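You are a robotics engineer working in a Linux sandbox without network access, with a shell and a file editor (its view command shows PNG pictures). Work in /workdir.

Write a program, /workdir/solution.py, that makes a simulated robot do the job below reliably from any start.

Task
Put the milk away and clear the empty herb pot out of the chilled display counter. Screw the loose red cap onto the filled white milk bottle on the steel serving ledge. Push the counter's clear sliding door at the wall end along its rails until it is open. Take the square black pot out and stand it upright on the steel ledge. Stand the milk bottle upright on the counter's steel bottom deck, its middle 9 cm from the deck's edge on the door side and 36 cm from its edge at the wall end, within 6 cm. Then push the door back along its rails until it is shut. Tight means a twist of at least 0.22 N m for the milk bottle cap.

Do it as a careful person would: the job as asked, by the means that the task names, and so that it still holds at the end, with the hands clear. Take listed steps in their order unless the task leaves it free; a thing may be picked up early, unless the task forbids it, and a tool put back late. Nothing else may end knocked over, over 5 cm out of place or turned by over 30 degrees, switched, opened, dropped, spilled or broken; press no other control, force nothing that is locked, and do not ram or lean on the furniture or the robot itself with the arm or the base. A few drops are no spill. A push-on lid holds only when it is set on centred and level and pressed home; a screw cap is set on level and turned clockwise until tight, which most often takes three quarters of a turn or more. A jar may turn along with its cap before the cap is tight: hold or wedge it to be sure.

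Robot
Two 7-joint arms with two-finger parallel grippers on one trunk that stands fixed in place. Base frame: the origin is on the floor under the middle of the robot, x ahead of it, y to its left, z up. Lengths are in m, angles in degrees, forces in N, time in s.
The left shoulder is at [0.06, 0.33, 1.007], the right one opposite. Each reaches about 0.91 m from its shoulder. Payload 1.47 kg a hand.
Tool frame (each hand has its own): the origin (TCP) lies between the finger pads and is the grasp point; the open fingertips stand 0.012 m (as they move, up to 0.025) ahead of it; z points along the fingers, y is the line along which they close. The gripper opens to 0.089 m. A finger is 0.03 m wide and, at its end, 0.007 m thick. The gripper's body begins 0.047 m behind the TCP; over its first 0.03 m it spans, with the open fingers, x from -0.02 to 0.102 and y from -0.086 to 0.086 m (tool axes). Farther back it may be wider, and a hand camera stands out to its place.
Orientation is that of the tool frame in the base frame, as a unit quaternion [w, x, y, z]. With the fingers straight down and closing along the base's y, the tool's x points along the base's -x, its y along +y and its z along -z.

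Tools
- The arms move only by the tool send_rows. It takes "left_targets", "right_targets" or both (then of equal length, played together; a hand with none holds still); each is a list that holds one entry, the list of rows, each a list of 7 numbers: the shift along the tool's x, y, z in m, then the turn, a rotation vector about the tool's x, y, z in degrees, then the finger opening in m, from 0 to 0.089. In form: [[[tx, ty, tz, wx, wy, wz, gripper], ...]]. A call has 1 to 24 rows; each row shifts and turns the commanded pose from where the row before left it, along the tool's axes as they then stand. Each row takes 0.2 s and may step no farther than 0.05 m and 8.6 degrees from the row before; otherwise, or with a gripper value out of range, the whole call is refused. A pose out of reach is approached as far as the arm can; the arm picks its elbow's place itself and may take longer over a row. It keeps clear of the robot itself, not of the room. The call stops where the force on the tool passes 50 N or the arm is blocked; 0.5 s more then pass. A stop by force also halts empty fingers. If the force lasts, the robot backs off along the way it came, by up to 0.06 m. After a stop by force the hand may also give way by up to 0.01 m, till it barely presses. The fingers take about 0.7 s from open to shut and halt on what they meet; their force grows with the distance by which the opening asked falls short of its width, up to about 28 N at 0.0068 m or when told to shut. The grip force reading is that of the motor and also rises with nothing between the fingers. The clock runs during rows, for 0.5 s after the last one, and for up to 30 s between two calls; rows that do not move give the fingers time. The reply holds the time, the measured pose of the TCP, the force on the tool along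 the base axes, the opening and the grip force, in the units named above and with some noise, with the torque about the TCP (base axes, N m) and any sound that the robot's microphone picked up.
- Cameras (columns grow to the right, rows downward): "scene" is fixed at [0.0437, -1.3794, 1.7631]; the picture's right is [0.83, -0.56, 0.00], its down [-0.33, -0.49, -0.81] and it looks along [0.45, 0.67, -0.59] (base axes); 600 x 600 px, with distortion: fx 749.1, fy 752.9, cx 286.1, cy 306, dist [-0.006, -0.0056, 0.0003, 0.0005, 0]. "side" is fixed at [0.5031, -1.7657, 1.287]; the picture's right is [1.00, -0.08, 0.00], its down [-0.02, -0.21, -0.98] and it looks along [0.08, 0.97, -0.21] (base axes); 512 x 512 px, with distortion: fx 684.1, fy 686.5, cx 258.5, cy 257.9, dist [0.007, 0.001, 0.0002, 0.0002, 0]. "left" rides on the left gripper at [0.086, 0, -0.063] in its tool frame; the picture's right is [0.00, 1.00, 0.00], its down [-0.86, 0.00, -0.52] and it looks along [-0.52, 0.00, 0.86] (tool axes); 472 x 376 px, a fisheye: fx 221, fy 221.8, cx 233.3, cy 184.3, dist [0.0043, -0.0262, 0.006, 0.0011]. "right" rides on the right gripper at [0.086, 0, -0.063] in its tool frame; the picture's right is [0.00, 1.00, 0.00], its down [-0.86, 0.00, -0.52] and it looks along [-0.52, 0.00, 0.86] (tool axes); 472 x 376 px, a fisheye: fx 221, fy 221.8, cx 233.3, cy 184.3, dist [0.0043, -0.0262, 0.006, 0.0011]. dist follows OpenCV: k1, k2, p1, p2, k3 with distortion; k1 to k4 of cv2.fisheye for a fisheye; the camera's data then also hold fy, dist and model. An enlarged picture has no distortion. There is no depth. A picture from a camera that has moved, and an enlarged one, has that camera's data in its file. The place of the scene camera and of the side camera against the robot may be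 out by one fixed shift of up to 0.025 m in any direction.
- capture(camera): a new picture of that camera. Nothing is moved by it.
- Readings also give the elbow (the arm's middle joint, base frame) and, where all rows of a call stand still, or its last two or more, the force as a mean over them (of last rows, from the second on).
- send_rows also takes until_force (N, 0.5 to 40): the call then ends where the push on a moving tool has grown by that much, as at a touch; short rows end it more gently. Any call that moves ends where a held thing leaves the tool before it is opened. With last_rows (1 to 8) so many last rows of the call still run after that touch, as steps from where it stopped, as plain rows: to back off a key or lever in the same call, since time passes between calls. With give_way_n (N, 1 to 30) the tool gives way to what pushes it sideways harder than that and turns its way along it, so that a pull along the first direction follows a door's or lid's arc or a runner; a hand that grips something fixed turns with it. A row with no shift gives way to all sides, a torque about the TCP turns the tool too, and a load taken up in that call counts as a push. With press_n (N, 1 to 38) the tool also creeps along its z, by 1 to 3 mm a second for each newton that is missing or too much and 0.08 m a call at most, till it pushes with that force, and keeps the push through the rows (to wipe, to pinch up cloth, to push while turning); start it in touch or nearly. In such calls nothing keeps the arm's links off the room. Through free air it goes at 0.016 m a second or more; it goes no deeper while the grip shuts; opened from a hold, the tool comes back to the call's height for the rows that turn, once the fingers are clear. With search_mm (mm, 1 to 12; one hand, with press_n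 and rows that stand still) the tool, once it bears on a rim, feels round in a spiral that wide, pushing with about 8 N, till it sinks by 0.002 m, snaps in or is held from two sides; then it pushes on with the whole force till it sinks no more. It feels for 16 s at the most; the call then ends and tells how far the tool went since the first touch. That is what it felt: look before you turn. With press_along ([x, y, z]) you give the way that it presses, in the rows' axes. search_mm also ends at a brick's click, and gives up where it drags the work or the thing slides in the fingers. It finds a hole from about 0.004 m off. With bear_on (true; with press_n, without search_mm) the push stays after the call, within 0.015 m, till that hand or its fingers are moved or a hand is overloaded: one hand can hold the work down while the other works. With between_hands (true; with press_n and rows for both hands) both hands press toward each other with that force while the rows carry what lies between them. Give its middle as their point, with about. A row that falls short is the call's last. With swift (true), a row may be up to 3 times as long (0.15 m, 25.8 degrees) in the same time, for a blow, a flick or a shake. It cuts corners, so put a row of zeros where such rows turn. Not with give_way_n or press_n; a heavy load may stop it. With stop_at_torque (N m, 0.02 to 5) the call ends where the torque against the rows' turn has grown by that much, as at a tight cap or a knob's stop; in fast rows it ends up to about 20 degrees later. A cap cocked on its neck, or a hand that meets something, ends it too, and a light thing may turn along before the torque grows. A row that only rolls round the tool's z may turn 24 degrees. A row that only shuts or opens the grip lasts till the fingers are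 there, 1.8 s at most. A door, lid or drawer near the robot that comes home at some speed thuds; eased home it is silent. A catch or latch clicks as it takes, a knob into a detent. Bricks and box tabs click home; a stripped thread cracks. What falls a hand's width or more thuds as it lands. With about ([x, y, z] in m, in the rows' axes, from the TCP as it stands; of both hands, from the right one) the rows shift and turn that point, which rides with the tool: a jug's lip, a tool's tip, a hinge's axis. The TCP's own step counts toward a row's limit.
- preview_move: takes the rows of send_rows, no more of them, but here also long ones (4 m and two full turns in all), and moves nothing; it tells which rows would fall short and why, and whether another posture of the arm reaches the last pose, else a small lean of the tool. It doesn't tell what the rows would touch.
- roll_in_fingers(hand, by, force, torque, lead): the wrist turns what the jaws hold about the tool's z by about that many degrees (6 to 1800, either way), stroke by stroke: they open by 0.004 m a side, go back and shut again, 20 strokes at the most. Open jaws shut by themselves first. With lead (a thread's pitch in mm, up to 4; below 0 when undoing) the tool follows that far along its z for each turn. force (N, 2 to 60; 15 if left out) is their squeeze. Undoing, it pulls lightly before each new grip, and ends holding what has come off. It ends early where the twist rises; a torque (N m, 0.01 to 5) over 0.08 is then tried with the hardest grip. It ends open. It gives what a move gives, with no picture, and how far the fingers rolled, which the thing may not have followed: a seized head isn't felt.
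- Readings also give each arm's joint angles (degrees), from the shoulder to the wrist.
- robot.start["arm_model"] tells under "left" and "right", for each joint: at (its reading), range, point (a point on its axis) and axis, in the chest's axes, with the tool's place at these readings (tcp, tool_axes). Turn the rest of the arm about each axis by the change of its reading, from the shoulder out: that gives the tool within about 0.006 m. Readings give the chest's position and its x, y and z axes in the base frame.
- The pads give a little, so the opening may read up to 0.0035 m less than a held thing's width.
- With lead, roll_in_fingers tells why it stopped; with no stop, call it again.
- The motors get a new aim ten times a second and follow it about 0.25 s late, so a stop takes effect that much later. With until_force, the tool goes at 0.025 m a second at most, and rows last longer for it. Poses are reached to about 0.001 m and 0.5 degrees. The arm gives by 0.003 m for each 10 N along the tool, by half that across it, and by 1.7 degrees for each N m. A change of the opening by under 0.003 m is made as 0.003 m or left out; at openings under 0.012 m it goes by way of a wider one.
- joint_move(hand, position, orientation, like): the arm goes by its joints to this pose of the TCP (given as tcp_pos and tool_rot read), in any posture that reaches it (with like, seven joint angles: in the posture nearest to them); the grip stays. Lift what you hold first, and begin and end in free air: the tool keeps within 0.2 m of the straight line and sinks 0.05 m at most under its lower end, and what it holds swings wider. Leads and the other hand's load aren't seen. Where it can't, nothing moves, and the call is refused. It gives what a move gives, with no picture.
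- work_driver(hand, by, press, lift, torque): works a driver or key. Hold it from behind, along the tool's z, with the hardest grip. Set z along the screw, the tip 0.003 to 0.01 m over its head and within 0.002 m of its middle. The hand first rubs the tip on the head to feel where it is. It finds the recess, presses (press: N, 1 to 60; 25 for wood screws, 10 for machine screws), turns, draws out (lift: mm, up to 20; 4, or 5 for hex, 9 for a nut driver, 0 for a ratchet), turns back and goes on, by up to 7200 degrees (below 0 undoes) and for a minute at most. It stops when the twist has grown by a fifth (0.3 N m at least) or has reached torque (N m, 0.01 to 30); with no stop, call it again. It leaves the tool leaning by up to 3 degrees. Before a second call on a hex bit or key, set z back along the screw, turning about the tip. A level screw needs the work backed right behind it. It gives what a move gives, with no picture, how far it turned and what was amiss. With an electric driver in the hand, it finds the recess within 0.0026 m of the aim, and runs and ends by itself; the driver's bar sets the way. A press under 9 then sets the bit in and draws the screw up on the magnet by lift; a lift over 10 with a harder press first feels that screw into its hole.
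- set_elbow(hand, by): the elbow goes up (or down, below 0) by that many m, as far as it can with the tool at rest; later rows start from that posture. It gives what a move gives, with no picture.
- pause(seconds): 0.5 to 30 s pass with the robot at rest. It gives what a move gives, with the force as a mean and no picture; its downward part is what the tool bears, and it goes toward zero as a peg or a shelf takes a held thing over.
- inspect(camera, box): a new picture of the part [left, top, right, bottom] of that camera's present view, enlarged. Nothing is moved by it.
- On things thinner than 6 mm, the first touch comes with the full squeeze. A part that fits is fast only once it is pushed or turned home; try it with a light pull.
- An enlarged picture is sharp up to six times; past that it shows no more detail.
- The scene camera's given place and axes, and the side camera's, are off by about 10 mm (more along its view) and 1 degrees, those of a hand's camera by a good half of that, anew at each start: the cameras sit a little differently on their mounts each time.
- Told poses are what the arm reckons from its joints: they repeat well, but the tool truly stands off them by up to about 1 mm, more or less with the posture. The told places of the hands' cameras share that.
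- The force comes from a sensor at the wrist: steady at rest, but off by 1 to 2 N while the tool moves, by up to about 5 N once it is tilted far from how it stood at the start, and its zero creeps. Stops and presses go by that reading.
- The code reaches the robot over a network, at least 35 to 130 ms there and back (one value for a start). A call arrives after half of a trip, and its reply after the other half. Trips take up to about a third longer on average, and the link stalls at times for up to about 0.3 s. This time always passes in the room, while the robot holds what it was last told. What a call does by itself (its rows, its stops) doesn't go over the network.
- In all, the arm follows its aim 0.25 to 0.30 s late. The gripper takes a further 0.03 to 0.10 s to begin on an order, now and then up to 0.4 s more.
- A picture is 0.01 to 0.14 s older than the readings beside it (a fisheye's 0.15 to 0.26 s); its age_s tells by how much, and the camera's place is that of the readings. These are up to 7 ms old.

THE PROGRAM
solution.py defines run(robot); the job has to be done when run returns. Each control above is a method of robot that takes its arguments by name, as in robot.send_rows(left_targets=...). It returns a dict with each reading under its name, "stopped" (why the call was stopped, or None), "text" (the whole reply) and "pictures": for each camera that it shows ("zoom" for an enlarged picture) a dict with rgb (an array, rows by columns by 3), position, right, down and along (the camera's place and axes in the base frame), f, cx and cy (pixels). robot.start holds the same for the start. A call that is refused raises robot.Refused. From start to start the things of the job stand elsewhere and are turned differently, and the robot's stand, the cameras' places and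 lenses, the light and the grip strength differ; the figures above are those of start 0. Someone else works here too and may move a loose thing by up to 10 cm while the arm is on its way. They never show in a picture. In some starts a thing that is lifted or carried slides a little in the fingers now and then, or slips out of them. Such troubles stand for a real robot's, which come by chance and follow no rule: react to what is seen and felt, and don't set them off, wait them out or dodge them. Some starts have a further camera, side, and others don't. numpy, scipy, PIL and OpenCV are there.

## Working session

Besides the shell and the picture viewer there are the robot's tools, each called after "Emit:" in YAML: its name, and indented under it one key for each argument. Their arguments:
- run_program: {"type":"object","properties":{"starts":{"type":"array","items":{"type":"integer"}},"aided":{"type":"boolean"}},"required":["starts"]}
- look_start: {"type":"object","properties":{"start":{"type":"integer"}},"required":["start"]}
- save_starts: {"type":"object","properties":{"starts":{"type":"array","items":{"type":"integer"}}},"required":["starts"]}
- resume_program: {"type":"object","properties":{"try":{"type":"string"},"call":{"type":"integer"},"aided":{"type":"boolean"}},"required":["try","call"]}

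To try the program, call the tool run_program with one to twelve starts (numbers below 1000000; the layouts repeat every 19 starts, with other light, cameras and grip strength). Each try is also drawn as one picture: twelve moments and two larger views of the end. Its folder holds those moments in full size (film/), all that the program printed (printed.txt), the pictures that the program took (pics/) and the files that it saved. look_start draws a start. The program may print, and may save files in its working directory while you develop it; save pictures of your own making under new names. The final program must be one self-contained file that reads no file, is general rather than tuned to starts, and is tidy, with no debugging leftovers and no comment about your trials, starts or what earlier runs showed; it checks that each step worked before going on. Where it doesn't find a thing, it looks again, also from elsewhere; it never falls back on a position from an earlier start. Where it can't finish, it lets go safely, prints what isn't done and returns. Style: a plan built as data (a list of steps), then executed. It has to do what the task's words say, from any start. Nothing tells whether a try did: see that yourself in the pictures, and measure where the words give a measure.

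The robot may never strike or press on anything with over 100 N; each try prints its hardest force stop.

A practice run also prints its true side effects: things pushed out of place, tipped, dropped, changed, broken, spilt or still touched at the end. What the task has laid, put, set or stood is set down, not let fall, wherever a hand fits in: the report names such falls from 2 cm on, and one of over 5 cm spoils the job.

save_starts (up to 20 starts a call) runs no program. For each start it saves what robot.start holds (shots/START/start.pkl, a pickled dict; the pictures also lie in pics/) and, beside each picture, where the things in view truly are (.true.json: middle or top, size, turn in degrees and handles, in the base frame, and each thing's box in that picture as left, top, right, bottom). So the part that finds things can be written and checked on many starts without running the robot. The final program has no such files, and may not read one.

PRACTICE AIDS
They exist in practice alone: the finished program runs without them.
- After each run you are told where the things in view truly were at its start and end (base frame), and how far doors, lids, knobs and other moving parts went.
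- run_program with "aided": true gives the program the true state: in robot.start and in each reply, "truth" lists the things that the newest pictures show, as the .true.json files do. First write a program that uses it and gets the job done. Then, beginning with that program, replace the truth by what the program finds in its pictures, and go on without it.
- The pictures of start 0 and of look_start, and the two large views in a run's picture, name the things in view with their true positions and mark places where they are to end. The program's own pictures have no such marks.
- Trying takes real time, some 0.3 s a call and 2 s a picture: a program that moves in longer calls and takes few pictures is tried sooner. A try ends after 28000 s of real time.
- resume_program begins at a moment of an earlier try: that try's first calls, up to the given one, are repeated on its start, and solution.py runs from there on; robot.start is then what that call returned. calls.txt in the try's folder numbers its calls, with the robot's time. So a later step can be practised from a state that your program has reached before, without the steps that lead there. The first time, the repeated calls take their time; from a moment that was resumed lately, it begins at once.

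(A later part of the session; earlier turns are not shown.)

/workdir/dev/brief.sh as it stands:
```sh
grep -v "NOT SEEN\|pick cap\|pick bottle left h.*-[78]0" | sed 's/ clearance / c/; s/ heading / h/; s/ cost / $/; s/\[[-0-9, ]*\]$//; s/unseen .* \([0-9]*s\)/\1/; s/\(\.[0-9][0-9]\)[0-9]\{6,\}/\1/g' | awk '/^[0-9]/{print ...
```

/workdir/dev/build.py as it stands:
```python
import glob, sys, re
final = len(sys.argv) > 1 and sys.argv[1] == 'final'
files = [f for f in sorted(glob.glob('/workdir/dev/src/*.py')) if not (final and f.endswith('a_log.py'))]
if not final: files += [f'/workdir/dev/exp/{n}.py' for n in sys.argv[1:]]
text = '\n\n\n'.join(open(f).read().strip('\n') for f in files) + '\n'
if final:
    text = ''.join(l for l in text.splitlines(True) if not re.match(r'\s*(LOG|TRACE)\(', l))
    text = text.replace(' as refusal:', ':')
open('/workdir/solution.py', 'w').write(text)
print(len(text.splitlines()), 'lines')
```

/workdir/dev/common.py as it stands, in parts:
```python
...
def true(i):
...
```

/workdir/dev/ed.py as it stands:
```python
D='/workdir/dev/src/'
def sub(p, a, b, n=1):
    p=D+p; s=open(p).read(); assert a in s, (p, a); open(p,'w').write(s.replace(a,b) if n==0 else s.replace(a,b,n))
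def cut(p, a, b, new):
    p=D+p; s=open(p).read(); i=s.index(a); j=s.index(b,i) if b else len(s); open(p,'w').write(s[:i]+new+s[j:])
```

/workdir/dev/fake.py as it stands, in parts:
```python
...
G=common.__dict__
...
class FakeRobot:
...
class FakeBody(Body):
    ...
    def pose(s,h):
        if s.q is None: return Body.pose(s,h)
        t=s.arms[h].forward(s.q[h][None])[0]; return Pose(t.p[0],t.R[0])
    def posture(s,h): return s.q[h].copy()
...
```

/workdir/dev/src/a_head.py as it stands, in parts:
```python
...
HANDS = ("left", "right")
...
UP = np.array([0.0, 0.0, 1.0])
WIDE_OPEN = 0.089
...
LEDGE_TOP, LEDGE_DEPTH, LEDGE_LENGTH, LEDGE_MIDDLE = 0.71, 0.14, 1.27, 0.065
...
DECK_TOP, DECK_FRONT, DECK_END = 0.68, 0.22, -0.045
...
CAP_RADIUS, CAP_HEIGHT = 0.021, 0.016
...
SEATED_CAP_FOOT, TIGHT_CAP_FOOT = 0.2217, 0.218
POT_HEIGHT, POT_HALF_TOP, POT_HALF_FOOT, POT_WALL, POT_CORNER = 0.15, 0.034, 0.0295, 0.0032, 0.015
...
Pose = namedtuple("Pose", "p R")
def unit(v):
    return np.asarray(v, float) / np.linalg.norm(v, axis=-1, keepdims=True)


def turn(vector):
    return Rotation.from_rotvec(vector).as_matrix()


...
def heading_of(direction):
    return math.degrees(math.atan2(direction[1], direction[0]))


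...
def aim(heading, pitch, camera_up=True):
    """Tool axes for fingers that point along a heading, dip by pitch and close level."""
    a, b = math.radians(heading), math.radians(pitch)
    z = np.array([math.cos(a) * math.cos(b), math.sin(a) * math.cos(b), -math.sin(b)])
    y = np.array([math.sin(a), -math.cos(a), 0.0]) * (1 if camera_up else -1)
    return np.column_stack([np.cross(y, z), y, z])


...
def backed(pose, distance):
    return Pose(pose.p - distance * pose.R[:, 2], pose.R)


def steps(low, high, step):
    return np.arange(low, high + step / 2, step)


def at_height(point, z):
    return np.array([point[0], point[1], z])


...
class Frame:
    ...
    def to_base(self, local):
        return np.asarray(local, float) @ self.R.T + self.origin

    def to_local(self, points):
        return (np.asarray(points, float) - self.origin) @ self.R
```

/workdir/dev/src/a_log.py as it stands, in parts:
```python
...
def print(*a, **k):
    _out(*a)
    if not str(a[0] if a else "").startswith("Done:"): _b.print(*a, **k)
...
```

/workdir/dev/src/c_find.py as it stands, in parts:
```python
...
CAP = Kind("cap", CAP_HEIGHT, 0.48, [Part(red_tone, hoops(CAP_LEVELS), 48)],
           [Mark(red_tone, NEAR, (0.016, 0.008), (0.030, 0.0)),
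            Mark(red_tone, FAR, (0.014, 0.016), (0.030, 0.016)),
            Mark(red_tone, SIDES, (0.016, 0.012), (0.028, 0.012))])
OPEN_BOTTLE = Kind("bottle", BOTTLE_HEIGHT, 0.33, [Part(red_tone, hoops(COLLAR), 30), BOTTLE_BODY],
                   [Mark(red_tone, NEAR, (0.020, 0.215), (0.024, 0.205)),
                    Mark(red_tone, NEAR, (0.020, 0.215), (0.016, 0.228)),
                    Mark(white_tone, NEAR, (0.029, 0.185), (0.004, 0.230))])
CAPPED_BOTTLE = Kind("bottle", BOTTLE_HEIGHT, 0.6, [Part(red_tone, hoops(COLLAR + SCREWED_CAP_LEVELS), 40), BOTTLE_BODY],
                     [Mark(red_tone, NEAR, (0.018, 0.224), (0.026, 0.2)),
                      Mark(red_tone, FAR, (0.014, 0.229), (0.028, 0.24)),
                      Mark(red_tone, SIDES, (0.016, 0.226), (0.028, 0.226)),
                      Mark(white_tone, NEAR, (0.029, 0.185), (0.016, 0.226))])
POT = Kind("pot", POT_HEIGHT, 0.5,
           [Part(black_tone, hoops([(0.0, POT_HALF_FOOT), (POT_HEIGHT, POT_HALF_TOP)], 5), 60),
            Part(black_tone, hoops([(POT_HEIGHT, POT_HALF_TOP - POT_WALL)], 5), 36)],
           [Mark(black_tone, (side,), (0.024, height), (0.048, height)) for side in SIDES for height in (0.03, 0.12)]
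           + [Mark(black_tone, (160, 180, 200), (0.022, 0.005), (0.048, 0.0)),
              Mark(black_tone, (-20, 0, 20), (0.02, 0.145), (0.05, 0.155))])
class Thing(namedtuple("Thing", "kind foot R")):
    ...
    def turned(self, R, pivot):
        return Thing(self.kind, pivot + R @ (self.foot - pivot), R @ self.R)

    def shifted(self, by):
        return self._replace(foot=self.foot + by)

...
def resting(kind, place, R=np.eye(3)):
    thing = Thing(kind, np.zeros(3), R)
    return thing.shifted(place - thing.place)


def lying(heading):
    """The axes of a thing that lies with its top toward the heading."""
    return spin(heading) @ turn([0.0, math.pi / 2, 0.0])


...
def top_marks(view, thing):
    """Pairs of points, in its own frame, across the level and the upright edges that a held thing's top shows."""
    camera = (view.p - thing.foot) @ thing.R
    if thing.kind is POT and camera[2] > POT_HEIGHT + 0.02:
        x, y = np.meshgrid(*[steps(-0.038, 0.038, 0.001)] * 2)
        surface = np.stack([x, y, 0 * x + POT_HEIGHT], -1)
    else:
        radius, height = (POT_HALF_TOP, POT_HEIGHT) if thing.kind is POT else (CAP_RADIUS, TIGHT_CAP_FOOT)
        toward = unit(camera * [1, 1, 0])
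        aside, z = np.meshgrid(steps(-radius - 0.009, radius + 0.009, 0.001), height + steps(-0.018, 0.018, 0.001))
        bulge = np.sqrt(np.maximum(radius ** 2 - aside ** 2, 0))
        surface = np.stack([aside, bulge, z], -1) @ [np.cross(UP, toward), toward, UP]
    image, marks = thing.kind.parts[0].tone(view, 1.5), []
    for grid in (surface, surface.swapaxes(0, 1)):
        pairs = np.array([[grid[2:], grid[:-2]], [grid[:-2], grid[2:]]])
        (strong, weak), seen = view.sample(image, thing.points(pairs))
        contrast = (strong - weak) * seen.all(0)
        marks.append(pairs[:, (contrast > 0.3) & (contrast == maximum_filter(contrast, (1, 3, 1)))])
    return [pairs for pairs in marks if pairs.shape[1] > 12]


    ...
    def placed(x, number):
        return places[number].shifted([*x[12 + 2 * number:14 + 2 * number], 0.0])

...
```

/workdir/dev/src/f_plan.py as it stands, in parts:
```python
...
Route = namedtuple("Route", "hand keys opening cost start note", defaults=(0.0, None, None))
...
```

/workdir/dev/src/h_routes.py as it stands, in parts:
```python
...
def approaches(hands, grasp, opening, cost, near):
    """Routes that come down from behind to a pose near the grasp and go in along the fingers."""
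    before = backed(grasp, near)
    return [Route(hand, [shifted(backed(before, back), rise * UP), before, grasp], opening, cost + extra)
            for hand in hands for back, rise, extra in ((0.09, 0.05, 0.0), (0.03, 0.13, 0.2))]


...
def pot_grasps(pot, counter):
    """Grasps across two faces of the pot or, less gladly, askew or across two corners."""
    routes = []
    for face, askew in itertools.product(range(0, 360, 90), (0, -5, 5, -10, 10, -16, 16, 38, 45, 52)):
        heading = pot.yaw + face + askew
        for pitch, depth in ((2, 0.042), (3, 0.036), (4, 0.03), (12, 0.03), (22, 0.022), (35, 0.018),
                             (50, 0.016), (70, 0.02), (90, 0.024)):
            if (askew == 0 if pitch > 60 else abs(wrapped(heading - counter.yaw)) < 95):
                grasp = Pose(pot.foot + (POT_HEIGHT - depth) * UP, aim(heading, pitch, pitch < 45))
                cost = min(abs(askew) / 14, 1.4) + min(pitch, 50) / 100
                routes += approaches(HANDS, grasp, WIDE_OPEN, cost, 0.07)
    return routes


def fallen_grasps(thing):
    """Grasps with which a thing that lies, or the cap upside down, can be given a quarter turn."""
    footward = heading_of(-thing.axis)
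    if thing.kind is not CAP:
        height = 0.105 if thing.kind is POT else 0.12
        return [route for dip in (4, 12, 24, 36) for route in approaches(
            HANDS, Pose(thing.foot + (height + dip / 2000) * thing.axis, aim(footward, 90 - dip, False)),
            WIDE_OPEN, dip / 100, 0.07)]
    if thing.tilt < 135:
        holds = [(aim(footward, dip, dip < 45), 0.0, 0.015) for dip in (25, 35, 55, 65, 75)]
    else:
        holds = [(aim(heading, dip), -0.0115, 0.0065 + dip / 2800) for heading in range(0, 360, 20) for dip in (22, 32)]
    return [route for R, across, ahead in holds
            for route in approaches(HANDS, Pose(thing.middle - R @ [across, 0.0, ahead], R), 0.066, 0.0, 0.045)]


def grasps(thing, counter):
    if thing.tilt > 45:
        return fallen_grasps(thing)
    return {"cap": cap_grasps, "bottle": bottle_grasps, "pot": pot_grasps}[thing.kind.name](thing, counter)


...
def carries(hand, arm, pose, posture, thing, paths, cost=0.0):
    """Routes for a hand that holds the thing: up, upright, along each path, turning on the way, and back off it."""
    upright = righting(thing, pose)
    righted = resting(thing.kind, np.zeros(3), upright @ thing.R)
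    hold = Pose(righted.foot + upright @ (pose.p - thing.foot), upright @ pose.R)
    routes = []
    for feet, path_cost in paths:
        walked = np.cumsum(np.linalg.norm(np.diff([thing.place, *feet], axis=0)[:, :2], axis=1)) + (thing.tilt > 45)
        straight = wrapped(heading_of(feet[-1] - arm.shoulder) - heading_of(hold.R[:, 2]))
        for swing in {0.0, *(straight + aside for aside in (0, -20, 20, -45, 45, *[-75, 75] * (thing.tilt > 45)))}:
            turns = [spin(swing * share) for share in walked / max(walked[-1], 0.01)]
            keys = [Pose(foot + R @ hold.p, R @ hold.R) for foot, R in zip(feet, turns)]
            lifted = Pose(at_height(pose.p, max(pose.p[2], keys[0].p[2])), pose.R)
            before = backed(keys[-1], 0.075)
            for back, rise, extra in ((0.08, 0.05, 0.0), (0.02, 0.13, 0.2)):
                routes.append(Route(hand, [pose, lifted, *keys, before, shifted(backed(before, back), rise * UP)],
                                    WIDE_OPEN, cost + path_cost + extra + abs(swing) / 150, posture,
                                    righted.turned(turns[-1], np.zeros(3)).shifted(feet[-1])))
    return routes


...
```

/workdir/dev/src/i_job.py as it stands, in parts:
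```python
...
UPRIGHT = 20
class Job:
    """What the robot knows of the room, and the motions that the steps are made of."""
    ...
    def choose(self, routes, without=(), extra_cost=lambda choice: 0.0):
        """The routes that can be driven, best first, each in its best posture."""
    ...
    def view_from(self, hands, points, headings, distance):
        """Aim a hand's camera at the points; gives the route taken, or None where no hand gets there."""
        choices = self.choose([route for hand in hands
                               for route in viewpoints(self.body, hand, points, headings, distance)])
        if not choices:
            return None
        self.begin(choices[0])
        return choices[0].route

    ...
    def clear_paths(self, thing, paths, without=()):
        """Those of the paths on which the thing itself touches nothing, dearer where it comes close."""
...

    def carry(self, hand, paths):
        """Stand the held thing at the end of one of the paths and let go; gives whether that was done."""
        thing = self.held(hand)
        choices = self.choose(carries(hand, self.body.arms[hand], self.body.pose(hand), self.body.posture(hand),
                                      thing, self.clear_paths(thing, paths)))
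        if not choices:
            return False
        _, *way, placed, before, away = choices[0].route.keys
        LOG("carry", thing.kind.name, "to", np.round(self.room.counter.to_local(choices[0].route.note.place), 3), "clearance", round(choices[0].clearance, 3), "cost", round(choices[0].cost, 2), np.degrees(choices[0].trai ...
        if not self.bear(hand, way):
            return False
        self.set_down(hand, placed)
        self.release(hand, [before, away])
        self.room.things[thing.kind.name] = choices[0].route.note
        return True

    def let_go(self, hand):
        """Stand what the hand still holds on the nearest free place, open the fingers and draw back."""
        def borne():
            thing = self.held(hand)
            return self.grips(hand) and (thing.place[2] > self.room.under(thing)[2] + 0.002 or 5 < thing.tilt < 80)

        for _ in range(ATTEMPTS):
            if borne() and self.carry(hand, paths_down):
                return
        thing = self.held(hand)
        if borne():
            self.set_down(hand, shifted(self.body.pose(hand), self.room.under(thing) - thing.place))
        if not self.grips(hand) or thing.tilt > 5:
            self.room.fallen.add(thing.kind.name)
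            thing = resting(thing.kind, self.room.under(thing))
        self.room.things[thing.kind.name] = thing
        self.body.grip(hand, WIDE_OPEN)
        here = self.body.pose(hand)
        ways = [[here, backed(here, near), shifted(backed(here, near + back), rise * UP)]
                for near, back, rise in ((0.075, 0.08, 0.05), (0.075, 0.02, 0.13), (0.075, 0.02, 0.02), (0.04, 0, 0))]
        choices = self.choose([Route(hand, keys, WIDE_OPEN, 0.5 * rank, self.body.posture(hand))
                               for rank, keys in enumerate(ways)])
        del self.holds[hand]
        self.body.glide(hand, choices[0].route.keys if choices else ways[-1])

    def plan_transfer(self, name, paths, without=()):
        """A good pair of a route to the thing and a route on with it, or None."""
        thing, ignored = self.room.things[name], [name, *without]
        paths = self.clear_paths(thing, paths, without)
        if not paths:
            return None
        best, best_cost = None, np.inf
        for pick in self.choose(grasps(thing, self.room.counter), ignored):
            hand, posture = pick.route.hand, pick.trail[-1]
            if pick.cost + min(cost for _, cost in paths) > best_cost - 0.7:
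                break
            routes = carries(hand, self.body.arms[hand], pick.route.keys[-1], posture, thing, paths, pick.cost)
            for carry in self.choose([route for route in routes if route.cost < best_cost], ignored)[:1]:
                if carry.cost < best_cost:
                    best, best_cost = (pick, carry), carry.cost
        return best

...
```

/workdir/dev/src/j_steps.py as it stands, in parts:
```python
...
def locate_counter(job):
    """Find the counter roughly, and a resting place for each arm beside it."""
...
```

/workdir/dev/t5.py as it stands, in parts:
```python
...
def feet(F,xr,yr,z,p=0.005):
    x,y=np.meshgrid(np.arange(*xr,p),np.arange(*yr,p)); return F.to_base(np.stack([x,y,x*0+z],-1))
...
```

View /workdir/pics/v.png

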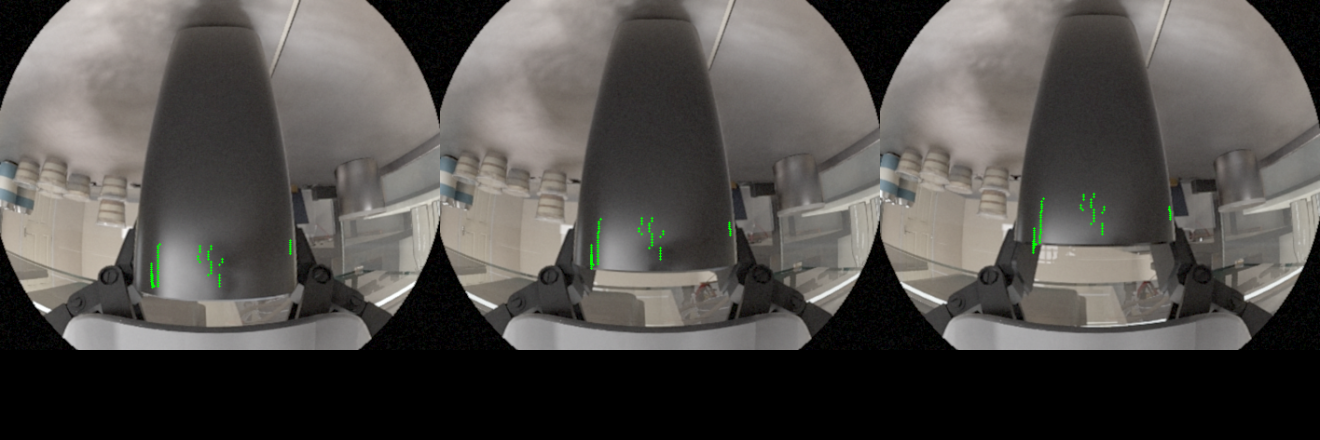

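```bash
cd /workdir/dev; cat > /tmp/e.py <<'EOF'
import sys; sys.path.insert(0,'/workdir/dev')
from ed import *
cut('c_find.py','''    if thing.kind is POT and camera[2]''','''    image, marks =''','''    if thing.kind is not POT:
        toward = unit(camera * [1, 1, 0])
        aside, z = np.meshgrid(steps(-0.03, 0.03, 0.001), TIGHT_CAP_FOOT + steps(-0.018, 0.018, 0.001))
        bulge = np.sqrt(np.maximum(CAP_RADIUS ** 2 - aside ** 2, 0))
        surface = np.stack([aside, bulge, z], -1) @ [np.cross(UP, toward), toward, UP]
    elif camera[2] > POT_HEIGHT + 0.02:
        x, y = np.meshgrid(*[steps(-0.038, 0.038, 0.001)] * 2)
        surface = np.stack([x, y, 0 * x + POT_HEIGHT], -1)
    else:
        return []
''')
sub('h_routes.py','cost = min(abs(askew) / 14, 1.4) + min(pitch, 50) / 100','cost = min(abs(askew) / 14, 1.4) + min(pitch, 50) / 100 + 0.8 * (pitch > 45)')
EOF
python /tmp/e.py; (OMP_NUM_THREADS=1 python fake.py 0,1,7,13, 0 flip v > /tmp/f1.txt 2>&1 & OMP_NUM_THREADS=1 python fake.py 0,1,7,13, 0 edge v > /tmp/f2.txt 2>&1; wait); cat /tmp/f1.txt /tmp/f2.txt | grep "^[0-9T ]" | grep "cap\|!!\|Error\|DROP" | grep -v "NOT SEEN" | cut -c1-130
```

```text
0 FAIL screw the cap onto the milk bottle cap[ 0.06 -0.57] bottle[ 0.07 -0.37] pot[ 0.36 -0.28] yaw -33 sh [-0.43  0.01] end bottl
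      pick cap right heading 60 dip 32 clearance 0.013 cost 1.87 [33, 42, -44, 131, 111, 77, -153]
      carry cap to [ 0.065 -0.573  0.71 ] clearance 0.035 cost 0.46 [107, 58, -90, 117, 30, 62, -109]
      !! Trouble: there is no way to get at the cap.
      !! Trouble: there is no way to get at the cap.
      !! Trouble: there is no way to get at the cap.
      !! Trouble: there is no way to get at the cap.
      !! Trouble: there is no way to get at the cap.
1 FAIL screw the cap onto the milk bottle cap[ 0.06 -0.57] bottle[ 0.09 -0.44] pot[ 0.33 -0.2 ] yaw 11 sh [-0.48 -0.04] end bottle
      pick cap right heading 0 dip 32 clearance 0.013 cost 2.46 [36, 52, -13, 135, 21, -59, 13]
      carry cap to [ 0.065 -0.572  0.71 ] clearance 0.031 cost 0.76 [7, 20, -18, 103, 41, 69, 62]
      !! Trouble: there is no way to get at the cap.
      !! Trouble: there is no way to get at the cap.
      !! Trouble: there is no way to get at the cap.
      !! Trouble: there is no way to get at the cap.
      !! Trouble: there is no way to get at the cap.
7 FAIL screw the cap onto the milk bottle cap[ 0.06 -0.57] bottle[ 0.08 -0.43] pot[ 0.26 -0.07] yaw -32 sh [-0.48  0.06] end bottl
      pick cap right heading 100 dip 32 clearance 0.013 cost 1.86 [119, -83, -116, 87, -17, 67, -106]
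      carry cap to [ 0.065 -0.572  0.71 ] clearance 0.034 cost 0.83 [63, -32, -64, 150, -68, 25, -131]
      !! Trouble: there is no way to get at the cap.
      !! Trouble: there is no way to get at the cap.
      !! Trouble: there is no way to get at the cap.
      !! Trouble: there is no way to get at the cap.
      !! Trouble: there is no way to get at the cap.
13 FAIL screw the cap onto the milk bottle cap[ 0.06 -0.57] bottle[ 0.06 -0.48] pot[ 0.42 -0.33] yaw -3 sh [-0.21 -0.08] end bottl
      pick cap right heading 35 dip 32 clearance 0.013 cost 1.89 [52, 60, -24, 83, 114, 50, -127]
      carry cap to [ 0.065 -0.573  0.71 ] clearance 0.011 cost 3.94 [58, 38, -39, 86, 61, 60, 90]
      !! Trouble: there is no way to get at the cap.
      !! Trouble: there is no way to get at the cap.
      !! Trouble: there is no way to get at the cap.
      !! Trouble: there is no way to get at the cap.
      !! Trouble: there is no way to get at the cap.
0 ok cap[ 0.07 -0.57] bottle[ 0.07 -0.37] pot[ 0.36 -0.28] yaw -33 sh [-0.43  0.01] end bottle[ 0.31 -0.41] pot[ 0.06 -0.11] hops 
      pick cap left heading 8 dip 25 clearance 0.016 cost 1.85 [71, 74, -14, 58, -68, 55, 122]
      carry cap to [ 0.065 -0.463  0.71 ] clearance 0.013 cost 3.89 [42, 45, 26, 66, -44, 78, -75]
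      pick cap right heading 160 dip 90 clearance 0.085 cost 0.31 [54, 36, -25, 63, 14, 84, -129]
1 ok cap[ 0.07 -0.57] bottle[ 0.09 -0.44] pot[ 0.33 -0.2 ] yaw 11 sh [-0.48 -0.04] end bottle[ 0.31 -0.4 ] pot[ 0.06 -0.11] hops 6
      pick cap right heading 41 dip 25 clearance 0.016 cost 1.61 [49, 47, -45, 134, 145, 74, -147]
      carry cap to [ 0.065 -0.572  0.71 ] clearance 0.013 cost 3.4 [37, 24, -47, 103, 46, 71, 64]
      pick cap right heading 140 dip 90 clearance 0.053 cost 0.18 [44, 35, -31, 65, 17, 84, -124]
7 FAIL screw the cap onto the milk bottle cap[ 0.05 -0.58] bottle[ 0.08 -0.43] pot[ 0.26 -0.07] yaw -32 sh [-0.48  0.06] end bottl
      !! Trouble: there is no way to get at the cap.
      !! Trouble: there is no way to get at the cap.
      !! Trouble: there is no way to get at the cap.
      !! Trouble: there is no way to get at the cap.
      !! Trouble: there is no way to get at the cap.
13 FAIL screw the cap onto the milk bottle cap[ 0.06 -0.57] bottle[ 0.06 -0.48] pot[ 0.42 -0.33] yaw -3 sh [-0.21 -0.08] end bottl
      !! Trouble: there is no way to get at the cap.
      !! Trouble: there is no way to get at the cap.
      !! Trouble: there is no way to get at the cap.
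      !! Trouble: there is no way to get at the cap.
      !! Trouble: there is no way to get at the cap.
```

```bash
cd /workdir/dev; cat > t26.py <<'EOF'
import sys; sys.argv=['x','0','0']
exec(open('fake.py').read())
for i in (0,7,13):
    T=true(i); F=T['counter']; r=FakeRobot(i); r.W=dict(counter=F)
    G['find_counter']=lambda v:(F,1.0); job=Job(r); locate_counter(job)
    job.room.things['bottle']=resting(OPEN_BOTTLE,at_height(T['bottle'],LEDGE_TOP)); out=[]
    for hd in range(-180,180,30):
        cap=job.room.things['cap']=resting(CAP,at_height(T['cap'],LEDGE_TOP),lying(F.yaw+hd+180))
        picks=job.choose(grasps(cap,F),['cap']); p=job.plan_transfer('cap',paths_down)
        out.append(f"{hd}:{len(picks)}/{p and round(p[1].cost,1)}")
    print(i,' '.join(out))
EOF
OMP_NUM_THREADS=1 python t26.py
```

```text
0 -180:0/None -150:2/None -120:6/None -90:4/None -60:14/None -30:20/4.8 0:13/5.6 30:9/4.9 60:10/6.5 90:10/5.8 120:6/None 150:0/None
7 -180:0/None -150:2/None -120:0/None -90:0/None -60:3/None -30:16/5.0 0:9/5.9 30:10/4.8 60:10/5.5 90:10/4.9 120:6/None 150:0/None
13 -180:0/None -150:0/None -120:0/None -90:0/None -60:0/None -30:0/None 0:0/None 30:20/None 60:14/None 90:2/None 120:2/None 150:0/None
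```

```bash
cd /workdir/dev; cat > /tmp/e.py <<'EOF'
import sys; sys.path.insert(0,'/workdir/dev')
from ed import *
cut('h_routes.py','''    if thing.tilt < 135:''','''    return [route for R, across''','''    shallow = [(dip, -0.0115, 0.0065 + dip / 2800) for dip in (22, 32, 42)]
    if thing.tilt > 135:
        holds = [(aim(heading, dip), *offsets) for heading in range(0, 360, 20) for dip, *offsets in shallow]
    else:
        holds = ([(aim(footward, dip), 0.0, 0.018) for dip in (20, 30)]
                 + [(aim(footward, 90 - dip, False), *offsets) for dip, *offsets in shallow])
''')
EOF
python /tmp/e.py; OMP_NUM_THREADS=1 python t26.py;  (OMP_NUM_THREADS=1 python fake.py 0,1,7,13,4,9, 0 flip v > /tmp/f1.txt 2>&1 & OMP_NUM_THREADS=1 python fake.py 0 8 lypot v > /tmp/f2.txt 2>&1; wait); cat /tmp/f1.txt | grep "^[0-9T ]" | grep "cap\|!!\|Error\|DROP" | grep -v "NOT SEEN" | uniq | cut -c1-100; cat /tmp/f2.txt | grep "pot\|!!\|Error\|DROP" | grep -v "NOT SEEN" | uniq | sh brief.sh | grep .
```

```text
0 -180:0/None -150:0/None -120:4/1.9 -90:0/None -60:12/2.1 -30:20/2.3 0:12/2.8 30:8/2.7 60:8/2.7 90:8/2.5 120:2/3.6 150:0/None
7 -180:0/None -150:0/None -120:0/None -90:0/None -60:1/5.2 -30:18/2.7 0:6/2.7 30:10/2.7 60:8/3.1 90:8/2.7 120:2/3.4 150:0/None
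13 -180:0/None -150:0/None -120:0/None -90:0/None -60:0/None -30:0/None 0:0/None 30:20/5.4 60:11/4.4 90:1/None 120:0/None 150:0/None
0 FAIL screw the cap onto the milk bottle cap[ 0.06 -0.57] bottle[ 0.07 -0.37] pot[ 0.36 -0.28] yaw 
      pick cap right heading 80 dip 42 clearance 0.021 cost 0.9 [29, 42, -41, 119, 87, 74, -150]
      carry cap to [ 0.065 -0.573  0.71 ] clearance 0.031 cost 0.75 [134, 64, -95, 147, 43, 35, -137
      !! Trouble: there is no way to get at the cap.
1 ok cap[ 0.06 -0.57] bottle[ 0.09 -0.44] pot[ 0.33 -0.2 ] yaw 11 sh [-0.48 -0.04] end bottle[ 0.31 
      pick cap right heading 0 dip 42 clearance 0.021 cost 1.02 [85, 65, -60, 123, 153, 22, -89]
      carry cap to [ 0.065 -0.622  0.71 ] clearance 0.03 cost 1.23 [11, -1, -27, 137, 61, 45, 66]
      pick cap right heading -127 dip 68 clearance 0.019 cost 1.18 [34, 52, -27, 84, 8, 66, -44]
      carry cap to [ 0.065 -0.622  0.71 ] clearance 0.016 cost 2.25 [34, 22, 4, 155, 51, -67, -4]
      pick cap right heading 140 dip 90 clearance 0.067 cost 0.33 [45, 35, -32, 65, 18, 84, -124]
7 FAIL screw the cap onto the milk bottle cap[ 0.06 -0.57] bottle[ 0.08 -0.43] pot[ 0.26 -0.07] yaw 
      pick cap right heading 100 dip 42 clearance 0.021 cost 0.82 [118, -78, -115, 93, -24, 62, -100
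      carry cap to [ 0.065 -0.572  0.71 ] clearance 0.031 cost 0.76 [31, -16, -42, 151, -115, 0, -82
      !! Trouble: there is no way to get at the cap.
13 FAIL screw the cap onto the milk bottle cap[ 0.06 -0.57] bottle[ 0.06 -0.48] pot[ 0.42 -0.33] yaw
      pick cap right heading 35 dip 42 clearance 0.021 cost 0.91 [52, 59, -21, 80, 97, 41, -113]
      carry cap to [ 0.065 -0.573  0.71 ] clearance 0.01 cost 4.11 [53, 35, -34, 94, 72, 58, 75]
      !! Trouble: there is no way to get at the cap.
4 ok cap[ 0.06 -0.57] bottle[ 0.05 -0.39] pot[ 0.31 -0.42] yaw 4 sh [-0.43  0.06] end bottle[ 0.31 -
      pick cap right heading -40 dip 42 clearance 0.021 cost 0.9 [42, 29, -28, 133, -101, 28, 156]
      carry cap to [ 0.065 -0.573  0.71 ] clearance 0.031 cost 0.83 [-127, 47, 100, 151, -13, 28, 11
      pick cap right heading -132 dip 68 clearance 0.014 cost 1.93 [-6, 41, 19, 100, -29, 63, -20]
      carry cap to [ 0.065 -0.753  0.71 ] clearance 0.016 cost 2.12 [-96, 49, 29, 123, -118, -52, 22
      pick cap right heading 160 dip 90 clearance 0.085 cost 0.4 [-42, 40, 90, 97, -40, 84, -108]
9 ok cap[ 0.06 -0.57] bottle[ 0.08 -0.35] pot[ 0.28 -0.47] yaw 21 sh [-0.43 -0.04] end bottle[ 0.31 
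      pick cap right heading -60 dip 42 clearance 0.021 cost 0.9 [59, 39, -30, 118, -47, 42, 135]
      carry cap to [ 0.065 -0.622  0.71 ] clearance 0.028 cost 1.0 [-129, 25, 113, 148, 33, 31, 82]
      pick cap right heading -126 dip 68 clearance 0.019 cost 1.46 [-1, 42, 20, 98, -30, 64, -19]
      carry cap to [ 0.065 -0.802  0.71 ] clearance 0.016 cost 2.12 [-89, 47, 25, 125, -115, -55, 18
      pick cap right heading 160 dip 90 clearance 0.085 cost 0.42 [-3, 49, 72, 66, -46, 93, -103]
0 FAIL stand the herb pot on the ledge cap[ 0.06 -0.57] bottle[ 0.07 -0.37] pot[ 0.4  -0.26] yaw -10 sh [-0.43  0.01] end bottle[ 0.07 -0.37] pot[ 0.4  -0.26] hops 33 short 0 12s
!! Trouble: there is no way to get at the pot.| 
1 FAIL stand the herb pot on the ledge cap[ 0.06 -0.57] bottle[ 0.09 -0.44] pot[ 0.3  -0.48] yaw -22 sh [-0.48 -0.04] end bottle[ 0.09 -0.44] pot[ 0.3  -0.48] hops 41 short 0 7s
!! Trouble: there is no way to get at the pot.| 
2 FAIL stand the herb pot on the ledge cap[ 0.06 -0.57] bottle[ 0.04 -0.4 ] pot[ 0.31 -0.24] yaw -1 sh [-0.43  0.01] end bottle[ 0.04 -0.4 ] pot[ 0.31 -0.24] hops 38 short 0 8s
!! Trouble: there is no way to get at the pot.| 
3 ok cap[ 0.06 -0.57] bottle[ 0.05 -0.36] pot[ 0.36 -0.35] yaw -2 sh [-0.43  0.01] end bottle[ 0.31 -0.41] pot[ 0.06 -0.72] hops 70 short 0 21s
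pick pot right h-2 dip 66 c0.024 $0.92 | carry pot to [ 0.283 -0.348  0.68 ] c0.035 $1.61 | pick pot right h3 dip 22 c0.047 $0.32 | carry pot to [ 0.065 -0.72   0.71 ] c0.035 $0.65 | 
4 FAIL stand the herb pot on the ledge cap[ 0.06 -0.57] bottle[ 0.05 -0.39] pot[ 0.21 -0.44] yaw -40 sh [-0.43  0.06] end bottle[ 0.05 -0.39] pot[ 0.21 -0.44] hops 39 short 0 7s
!! Trouble: there is no way to get at the pot.| 
5 FAIL stand the herb pot on the ledge cap[ 0.06 -0.57] bottle[ 0.09 -0.4 ] pot[ 0.29 -0.23] yaw 13 sh [-0.43 -0.04] end bottle[ 0.09 -0.4 ] pot[ 0.29 -0.23] hops 37 short 0 7s
!! Trouble: there is no way to get at the pot.| 
6 FAIL stand the herb pot on the ledge cap[ 0.06 -0.57] bottle[ 0.08 -0.36] pot[ 0.32 -0.32] yaw 17 sh [-0.43  0.06] end bottle[ 0.08 -0.36] pot[ 0.32 -0.32] hops 31 short 0 8s
!! Trouble: there is no way to get at the pot.| 
7 FAIL stand the herb pot on the ledge cap[ 0.06 -0.57] bottle[ 0.08 -0.43] pot[ 0.32 -0.13] yaw -39 sh [-0.48  0.06] end bottle[ 0.08 -0.43] pot[ 0.32 -0.13] hops 42 short 0 7s
!! Trouble: there is no way to get at the pot.| 
```

```bash
cd /workdir/dev; cat > /tmp/e.py <<'EOF'
import sys; sys.path.insert(0,'/workdir/dev')
from ed import *
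cut('h_routes.py','''    if thing.kind is not CAP:
        height''','''    shallow =''','''    if thing.kind is not CAP:
        leans = (0, -15, 15) if thing.kind is POT else (0, -18, 18, -36, 36)
        height = 0.1 if thing.kind is POT else 0.12
        return [route for dip, lean, camera_up in itertools.product((-20, -8, 4, 16, 30, 45, 60), leans, (False, True))
                for route in approaches(HANDS, Pose(
                    thing.foot + (height + max(dip, 0) / 2000) * thing.axis,
                    turn(math.radians(lean) * thing.axis) @ aim(footward, 90 - dip, camera_up)),
                    WIDE_OPEN, abs(dip) / 100 + abs(lean) / 30 + camera_up, 0.07)]
''')
cut('h_routes.py','''            before = backed(keys[-1], 0.075)''','''    return routes


def door_pushes''','''            before, placed = backed(keys[-1], 0.075), righted.turned(turns[-1], np.zeros(3)).shifted(feet[-1])
            averted = max(0.0, placed.axis @ unit(feet[-1] - arm.shoulder)) * (placed.tilt > 45)
            for back, rise, extra in ((0.08, 0.05, 0.0), (0.02, 0.13, 0.2)):
                routes.append(Route(hand, [pose, lifted, *keys, before, shifted(backed(before, back), rise * UP)],
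                                    WIDE_OPEN, cost + path_cost + extra + abs(swing) / 150 + 12 * averted,
                                    posture, placed))
''')
EOF
python /tmp/e.py; cat > t26.py <<'EOF'
import sys; A=sys.argv[1:]; sys.argv=['x','0','0']
exec(open('fake.py').read())
for i in (0,):
    T=true(i); F=T['counter']; r=FakeRobot(i); r.W=dict(counter=F)
    G['find_counter']=lambda v:(F,1.0); job=Job(r); locate_counter(job); job.room.door=.54
    kind=POT if A[0]=='pot' else CAPPED_BOTTLE
    if kind is POT: job.room.things['bottle']=resting(OPEN_BOTTLE,F.to_base([.06,-.6,LEDGE_TOP]))
    for place in ([.26,-.3,DECK_TOP],[.33,-.3,DECK_TOP],[.07,-.3,LEDGE_TOP]):
      out=[]; t0=time.time()
      for hd in range(-180,180,30):
        th=job.room.things[kind.name]=resting(kind,F.to_base(place),lying(F.yaw+hd+180))
        picks=job.choose(grasps(th,F),[kind.name]); p=job.plan_transfer(kind.name,paths_down)
        out.append(f"{hd}:{len(picks)}/{p and round(p[1].cost,1)}")
      print(kind.name,place[0],' '.join(out),round(time.time()-t0))
EOF
OMP_NUM_THREADS=1 python t26.py pot > /tmp/f1.txt 2>&1 & OMP_NUM_THREADS=1 python t26.py bottle; wait; cat /tmp/f1.txt; OMP_NUM_THREADS=1 python fake.py 0,7,13,4, 0 flip | cut -c1-60 | uniq
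```

```text
bottle 0.26 -180:12/None -150:20/None -120:10/3.2 -90:0/None -60:16/4.1 -30:26/2.1 0:55/2.4 30:30/1.9 60:14/4.3 90:0/None 120:10/3.6 150:16/None 40
bottle 0.33 -180:0/None -150:0/None -120:0/None -90:0/None -60:5/None -30:13/None 0:12/None 30:17/None 60:4/None 90:0/None 120:0/None 150:0/None 7
bottle 0.07 -180:76/0.6 -150:80/0.3 -120:80/0.5 -90:110/0.7 -60:115/0.9 -30:139/1.0 0:144/0.9 30:144/1.0 60:115/0.8 90:106/0.3 120:84/1.0 150:76/0.8 35
pot 0.26 -180:6/None -150:6/None -120:10/None -90:0/None -60:6/3.0 -30:15/2.3 0:52/2.0 30:18/2.3 60:4/3.2 90:0/None 120:8/None 150:11/None 35
pot 0.33 -180:0/None -150:0/None -120:0/None -90:0/None -60:6/None -30:11/None 0:12/None 30:15/None 60:4/None 90:0/None 120:0/None 150:0/None 12
pot 0.07 -180:73/0.7 -150:78/1.0 -120:76/1.4 -90:106/0.7 -60:119/0.9 -30:135/1.1 0:151/0.9 30:145/0.7 60:127/0.9 90:95/0.3 120:76/1.7 150:76/1.1 30
0 FAIL screw the cap onto the milk bottle cap[ 0.06 -0.57] b
      pick cap right heading -60 dip 32 clearance 0.013 cost
      carry cap to [ 0.065 -0.463  0.71 ] clearance 0.015 co
      !! Trouble: there is no way to get at the cap.
7 FAIL screw the cap onto the milk bottle cap[ 0.06 -0.57] b
      NOT SEEN bottle left 0.0
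      pick cap right heading 0 dip 42 clearance 0.021 cost 1
      carry cap to [ 0.065 -0.572  0.71 ] clearance 0.018 co
      !! Trouble: there is no way to get at the cap.
13 FAIL screw the cap onto the milk bottle cap[ 0.06 -0.57] 
      NOT SEEN bottle left 0.19
      NOT SEEN bottle right 0.34
      pick cap right heading 35 dip 42 clearance 0.021 cost 
      carry cap to [ 0.065 -0.573  0.71 ] clearance 0.01 cos
      !! Trouble: there is no way to get at the cap.
4 FAIL screw the cap onto the milk bottle cap[ 0.06 -0.57] b
      NOT SEEN bottle left 0.0
      NOT SEEN bottle right 0.0
      pick cap right heading -40 dip 42 clearance 0.021 cost
      carry cap to [ 0.065 -0.573  0.71 ] clearance 0.018 co
      !! Trouble: there is no way to get at the cap.
```

```bash
cd /workdir/dev; cat > t27.py <<'EOF'
import sys; A=sys.argv[1:]; sys.argv=['x','0','0']
exec(open('fake.py').read())
for i in (0,7):
    T=true(i); F=T['counter']; r=FakeRobot(i); r.W=dict(counter=F)
    G['find_counter']=lambda v:(F,1.0); job=Job(r); locate_counter(job)
    job.room.things['bottle']=resting(OPEN_BOTTLE,at_height(T['bottle'],LEDGE_TOP))
    cap=job.room.things['cap']=resting(CAP,at_height(T['cap'],LEDGE_TOP),turn([math.pi,0,0]))
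    p=job.plan_transfer('cap',paths_down); n=p[1].route.note; print(p[1].cost,heading_of(-n.axis),n.tilt,F.to_local(n.place),heading_of(n.place-job.body.arms['right'].shoulder))
    job.room.things['cap']=n; picks=job.choose(grasps(n,F),['cap']); print(len(picks),len(job.clear_paths(n,paths_down)))
EOF
OMP_NUM_THREADS=1 python t27.py
```

```text
3.9082709816915555 -59.99999999999999 90.00000000000001 [ 0.065 -0.463  0.71 ] 21.00259208561023
0 8
5.411410971686525 -101.85043706142655 90.0 [ 0.065 -0.572  0.71 ] 3.149562938573468
0 10
```

```bash
cd /workdir/dev; cat > /tmp/e.py <<'EOF'
import sys; sys.path.insert(0,'/workdir/dev')
from ed import *
sub('h_routes.py','''            averted = max(0.0, placed.axis @ unit(feet[-1] - arm.shoulder)) * (placed.tilt > 45)
''','')
sub('h_routes.py',''' + abs(swing) / 150 + 12 * averted,
                                    posture, placed))''',''' + abs(swing) / 150, posture, placed))''')
sub('h_routes.py','''        holds = [(aim(heading, dip), *offsets) for heading in range(0, 360, 20) for dip, *offsets in shallow]
''','''        holds = [(aim(heading, dip, dip < 45), *offsets) for heading in range(0, 360, 20)
                 for dip, *offsets in [*shallow, (70, -0.003, 0.021)]]
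''')
sub('h_routes.py','''*[-75, 75] * (thing.tilt > 45)''','''*[-60, 60, -80, 80] * (thing.tilt > 45)''')
sub('i_job.py','''    def carry(self, hand, paths):''','''    def best_carry(self, routes, without=()):
        """The best route that leaves its thing upright, or lying where a hand gets at it again; or None."""
        return next((choice for choice in self.choose(routes, without) if choice.route.note.tilt < UPRIGHT
                     or self.choose(grasps(choice.route.note, self.room.counter), ["cap"])), None)

    def carry(self, hand, paths):''')
sub('i_job.py','''        choices = self.choose(carries(hand, self.body.arms[hand], self.body.pose(hand), self.body.posture(hand),
                                      thing, self.clear_paths(thing, paths)))
        if not choices:
            return False
''','''        choice = self.best_carry(carries(hand, self.body.arms[hand], self.body.pose(hand), self.body.posture(hand),
                                         thing, self.clear_paths(thing, paths)))
        if choice is None:
            return False
''')
s=open(D+'i_job.py').read(); a=s.index('        _, *way, placed'); b=s.index('    def let_go')
open(D+'i_job.py','w').write(s[:a]+s[a:b].replace('choices[0]','choice')+s[b:])
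sub('i_job.py','''            for carry in self.choose([route for route in routes if route.cost < best_cost], ignored)[:1]:
                if carry.cost < best_cost:
                    best, best_cost = (pick, carry), carry.cost
''','''            carry = self.best_carry([route for route in routes if route.cost < best_cost], ignored)
            if carry and carry.cost < best_cost:
                best, best_cost = (pick, carry), carry.cost
''')
EOF
python /tmp/e.py; cd ..; python dev/build.py; cd dev; (OMP_NUM_THREADS=1 python fake.py 0,7,13,4, 0 flip v >/tmp/f1.txt &  OMP_NUM_THREADS=1 python fake.py 1,2,9,10, 0 flip v > /tmp/f2.txt; wait); cat /tmp/f1.txt /tmp/f2.txt | grep "^[0-9]\| cap \|!!" | grep -v "NOT SEEN\|dip 90" | uniq | sed 's/ cap\[.* \([0-9]*s\)/ \1/' | sh brief.sh | grep .
```

```text
1925 lines
0 ok 17s
carry cap to [ 0.065 -0.573  0.71 ] c0.028 $0.86 | carry cap to [ 0.065 -0.753  0.71 ] c0.016 $2.12 | 
7 ok 61s
carry cap to [ 0.065 -0.622  0.71 ] c0.034 $0.98 | carry cap to [ 0.065 -0.622  0.71 ] c0.016 $2.31 | 
13 FAIL screw the cap onto the milk bottle 49s
!! Trouble: there is no way to get at the cap.| 
4 ok 29s
carry cap to [ 0.065 -0.573  0.71 ] c0.031 $0.83 | carry cap to [ 0.065 -0.753  0.71 ] c0.016 $2.12 | 
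1 ok 27s
carry cap to [ 0.065 -0.622  0.71 ] c0.03 $1.23 | carry cap to [ 0.065 -0.622  0.71 ] c0.016 $2.25 | 
2 ok 21s
carry cap to [ 0.065 -0.573  0.71 ] c0.028 $0.86 | carry cap to [ 0.065 -0.753  0.71 ] c0.016 $2.12 | 
9 ok 24s
carry cap to [ 0.065 -0.622  0.71 ] c0.028 $1.0 | carry cap to [ 0.065 -0.802  0.71 ] c0.016 $2.12 | 
10 ok 34s
carry cap to [ 0.065 -0.682  0.71 ] c0.018 $2.97 | carry cap to [ 0.065 -0.792  0.71 ] c0.016 $3.06 | 
```

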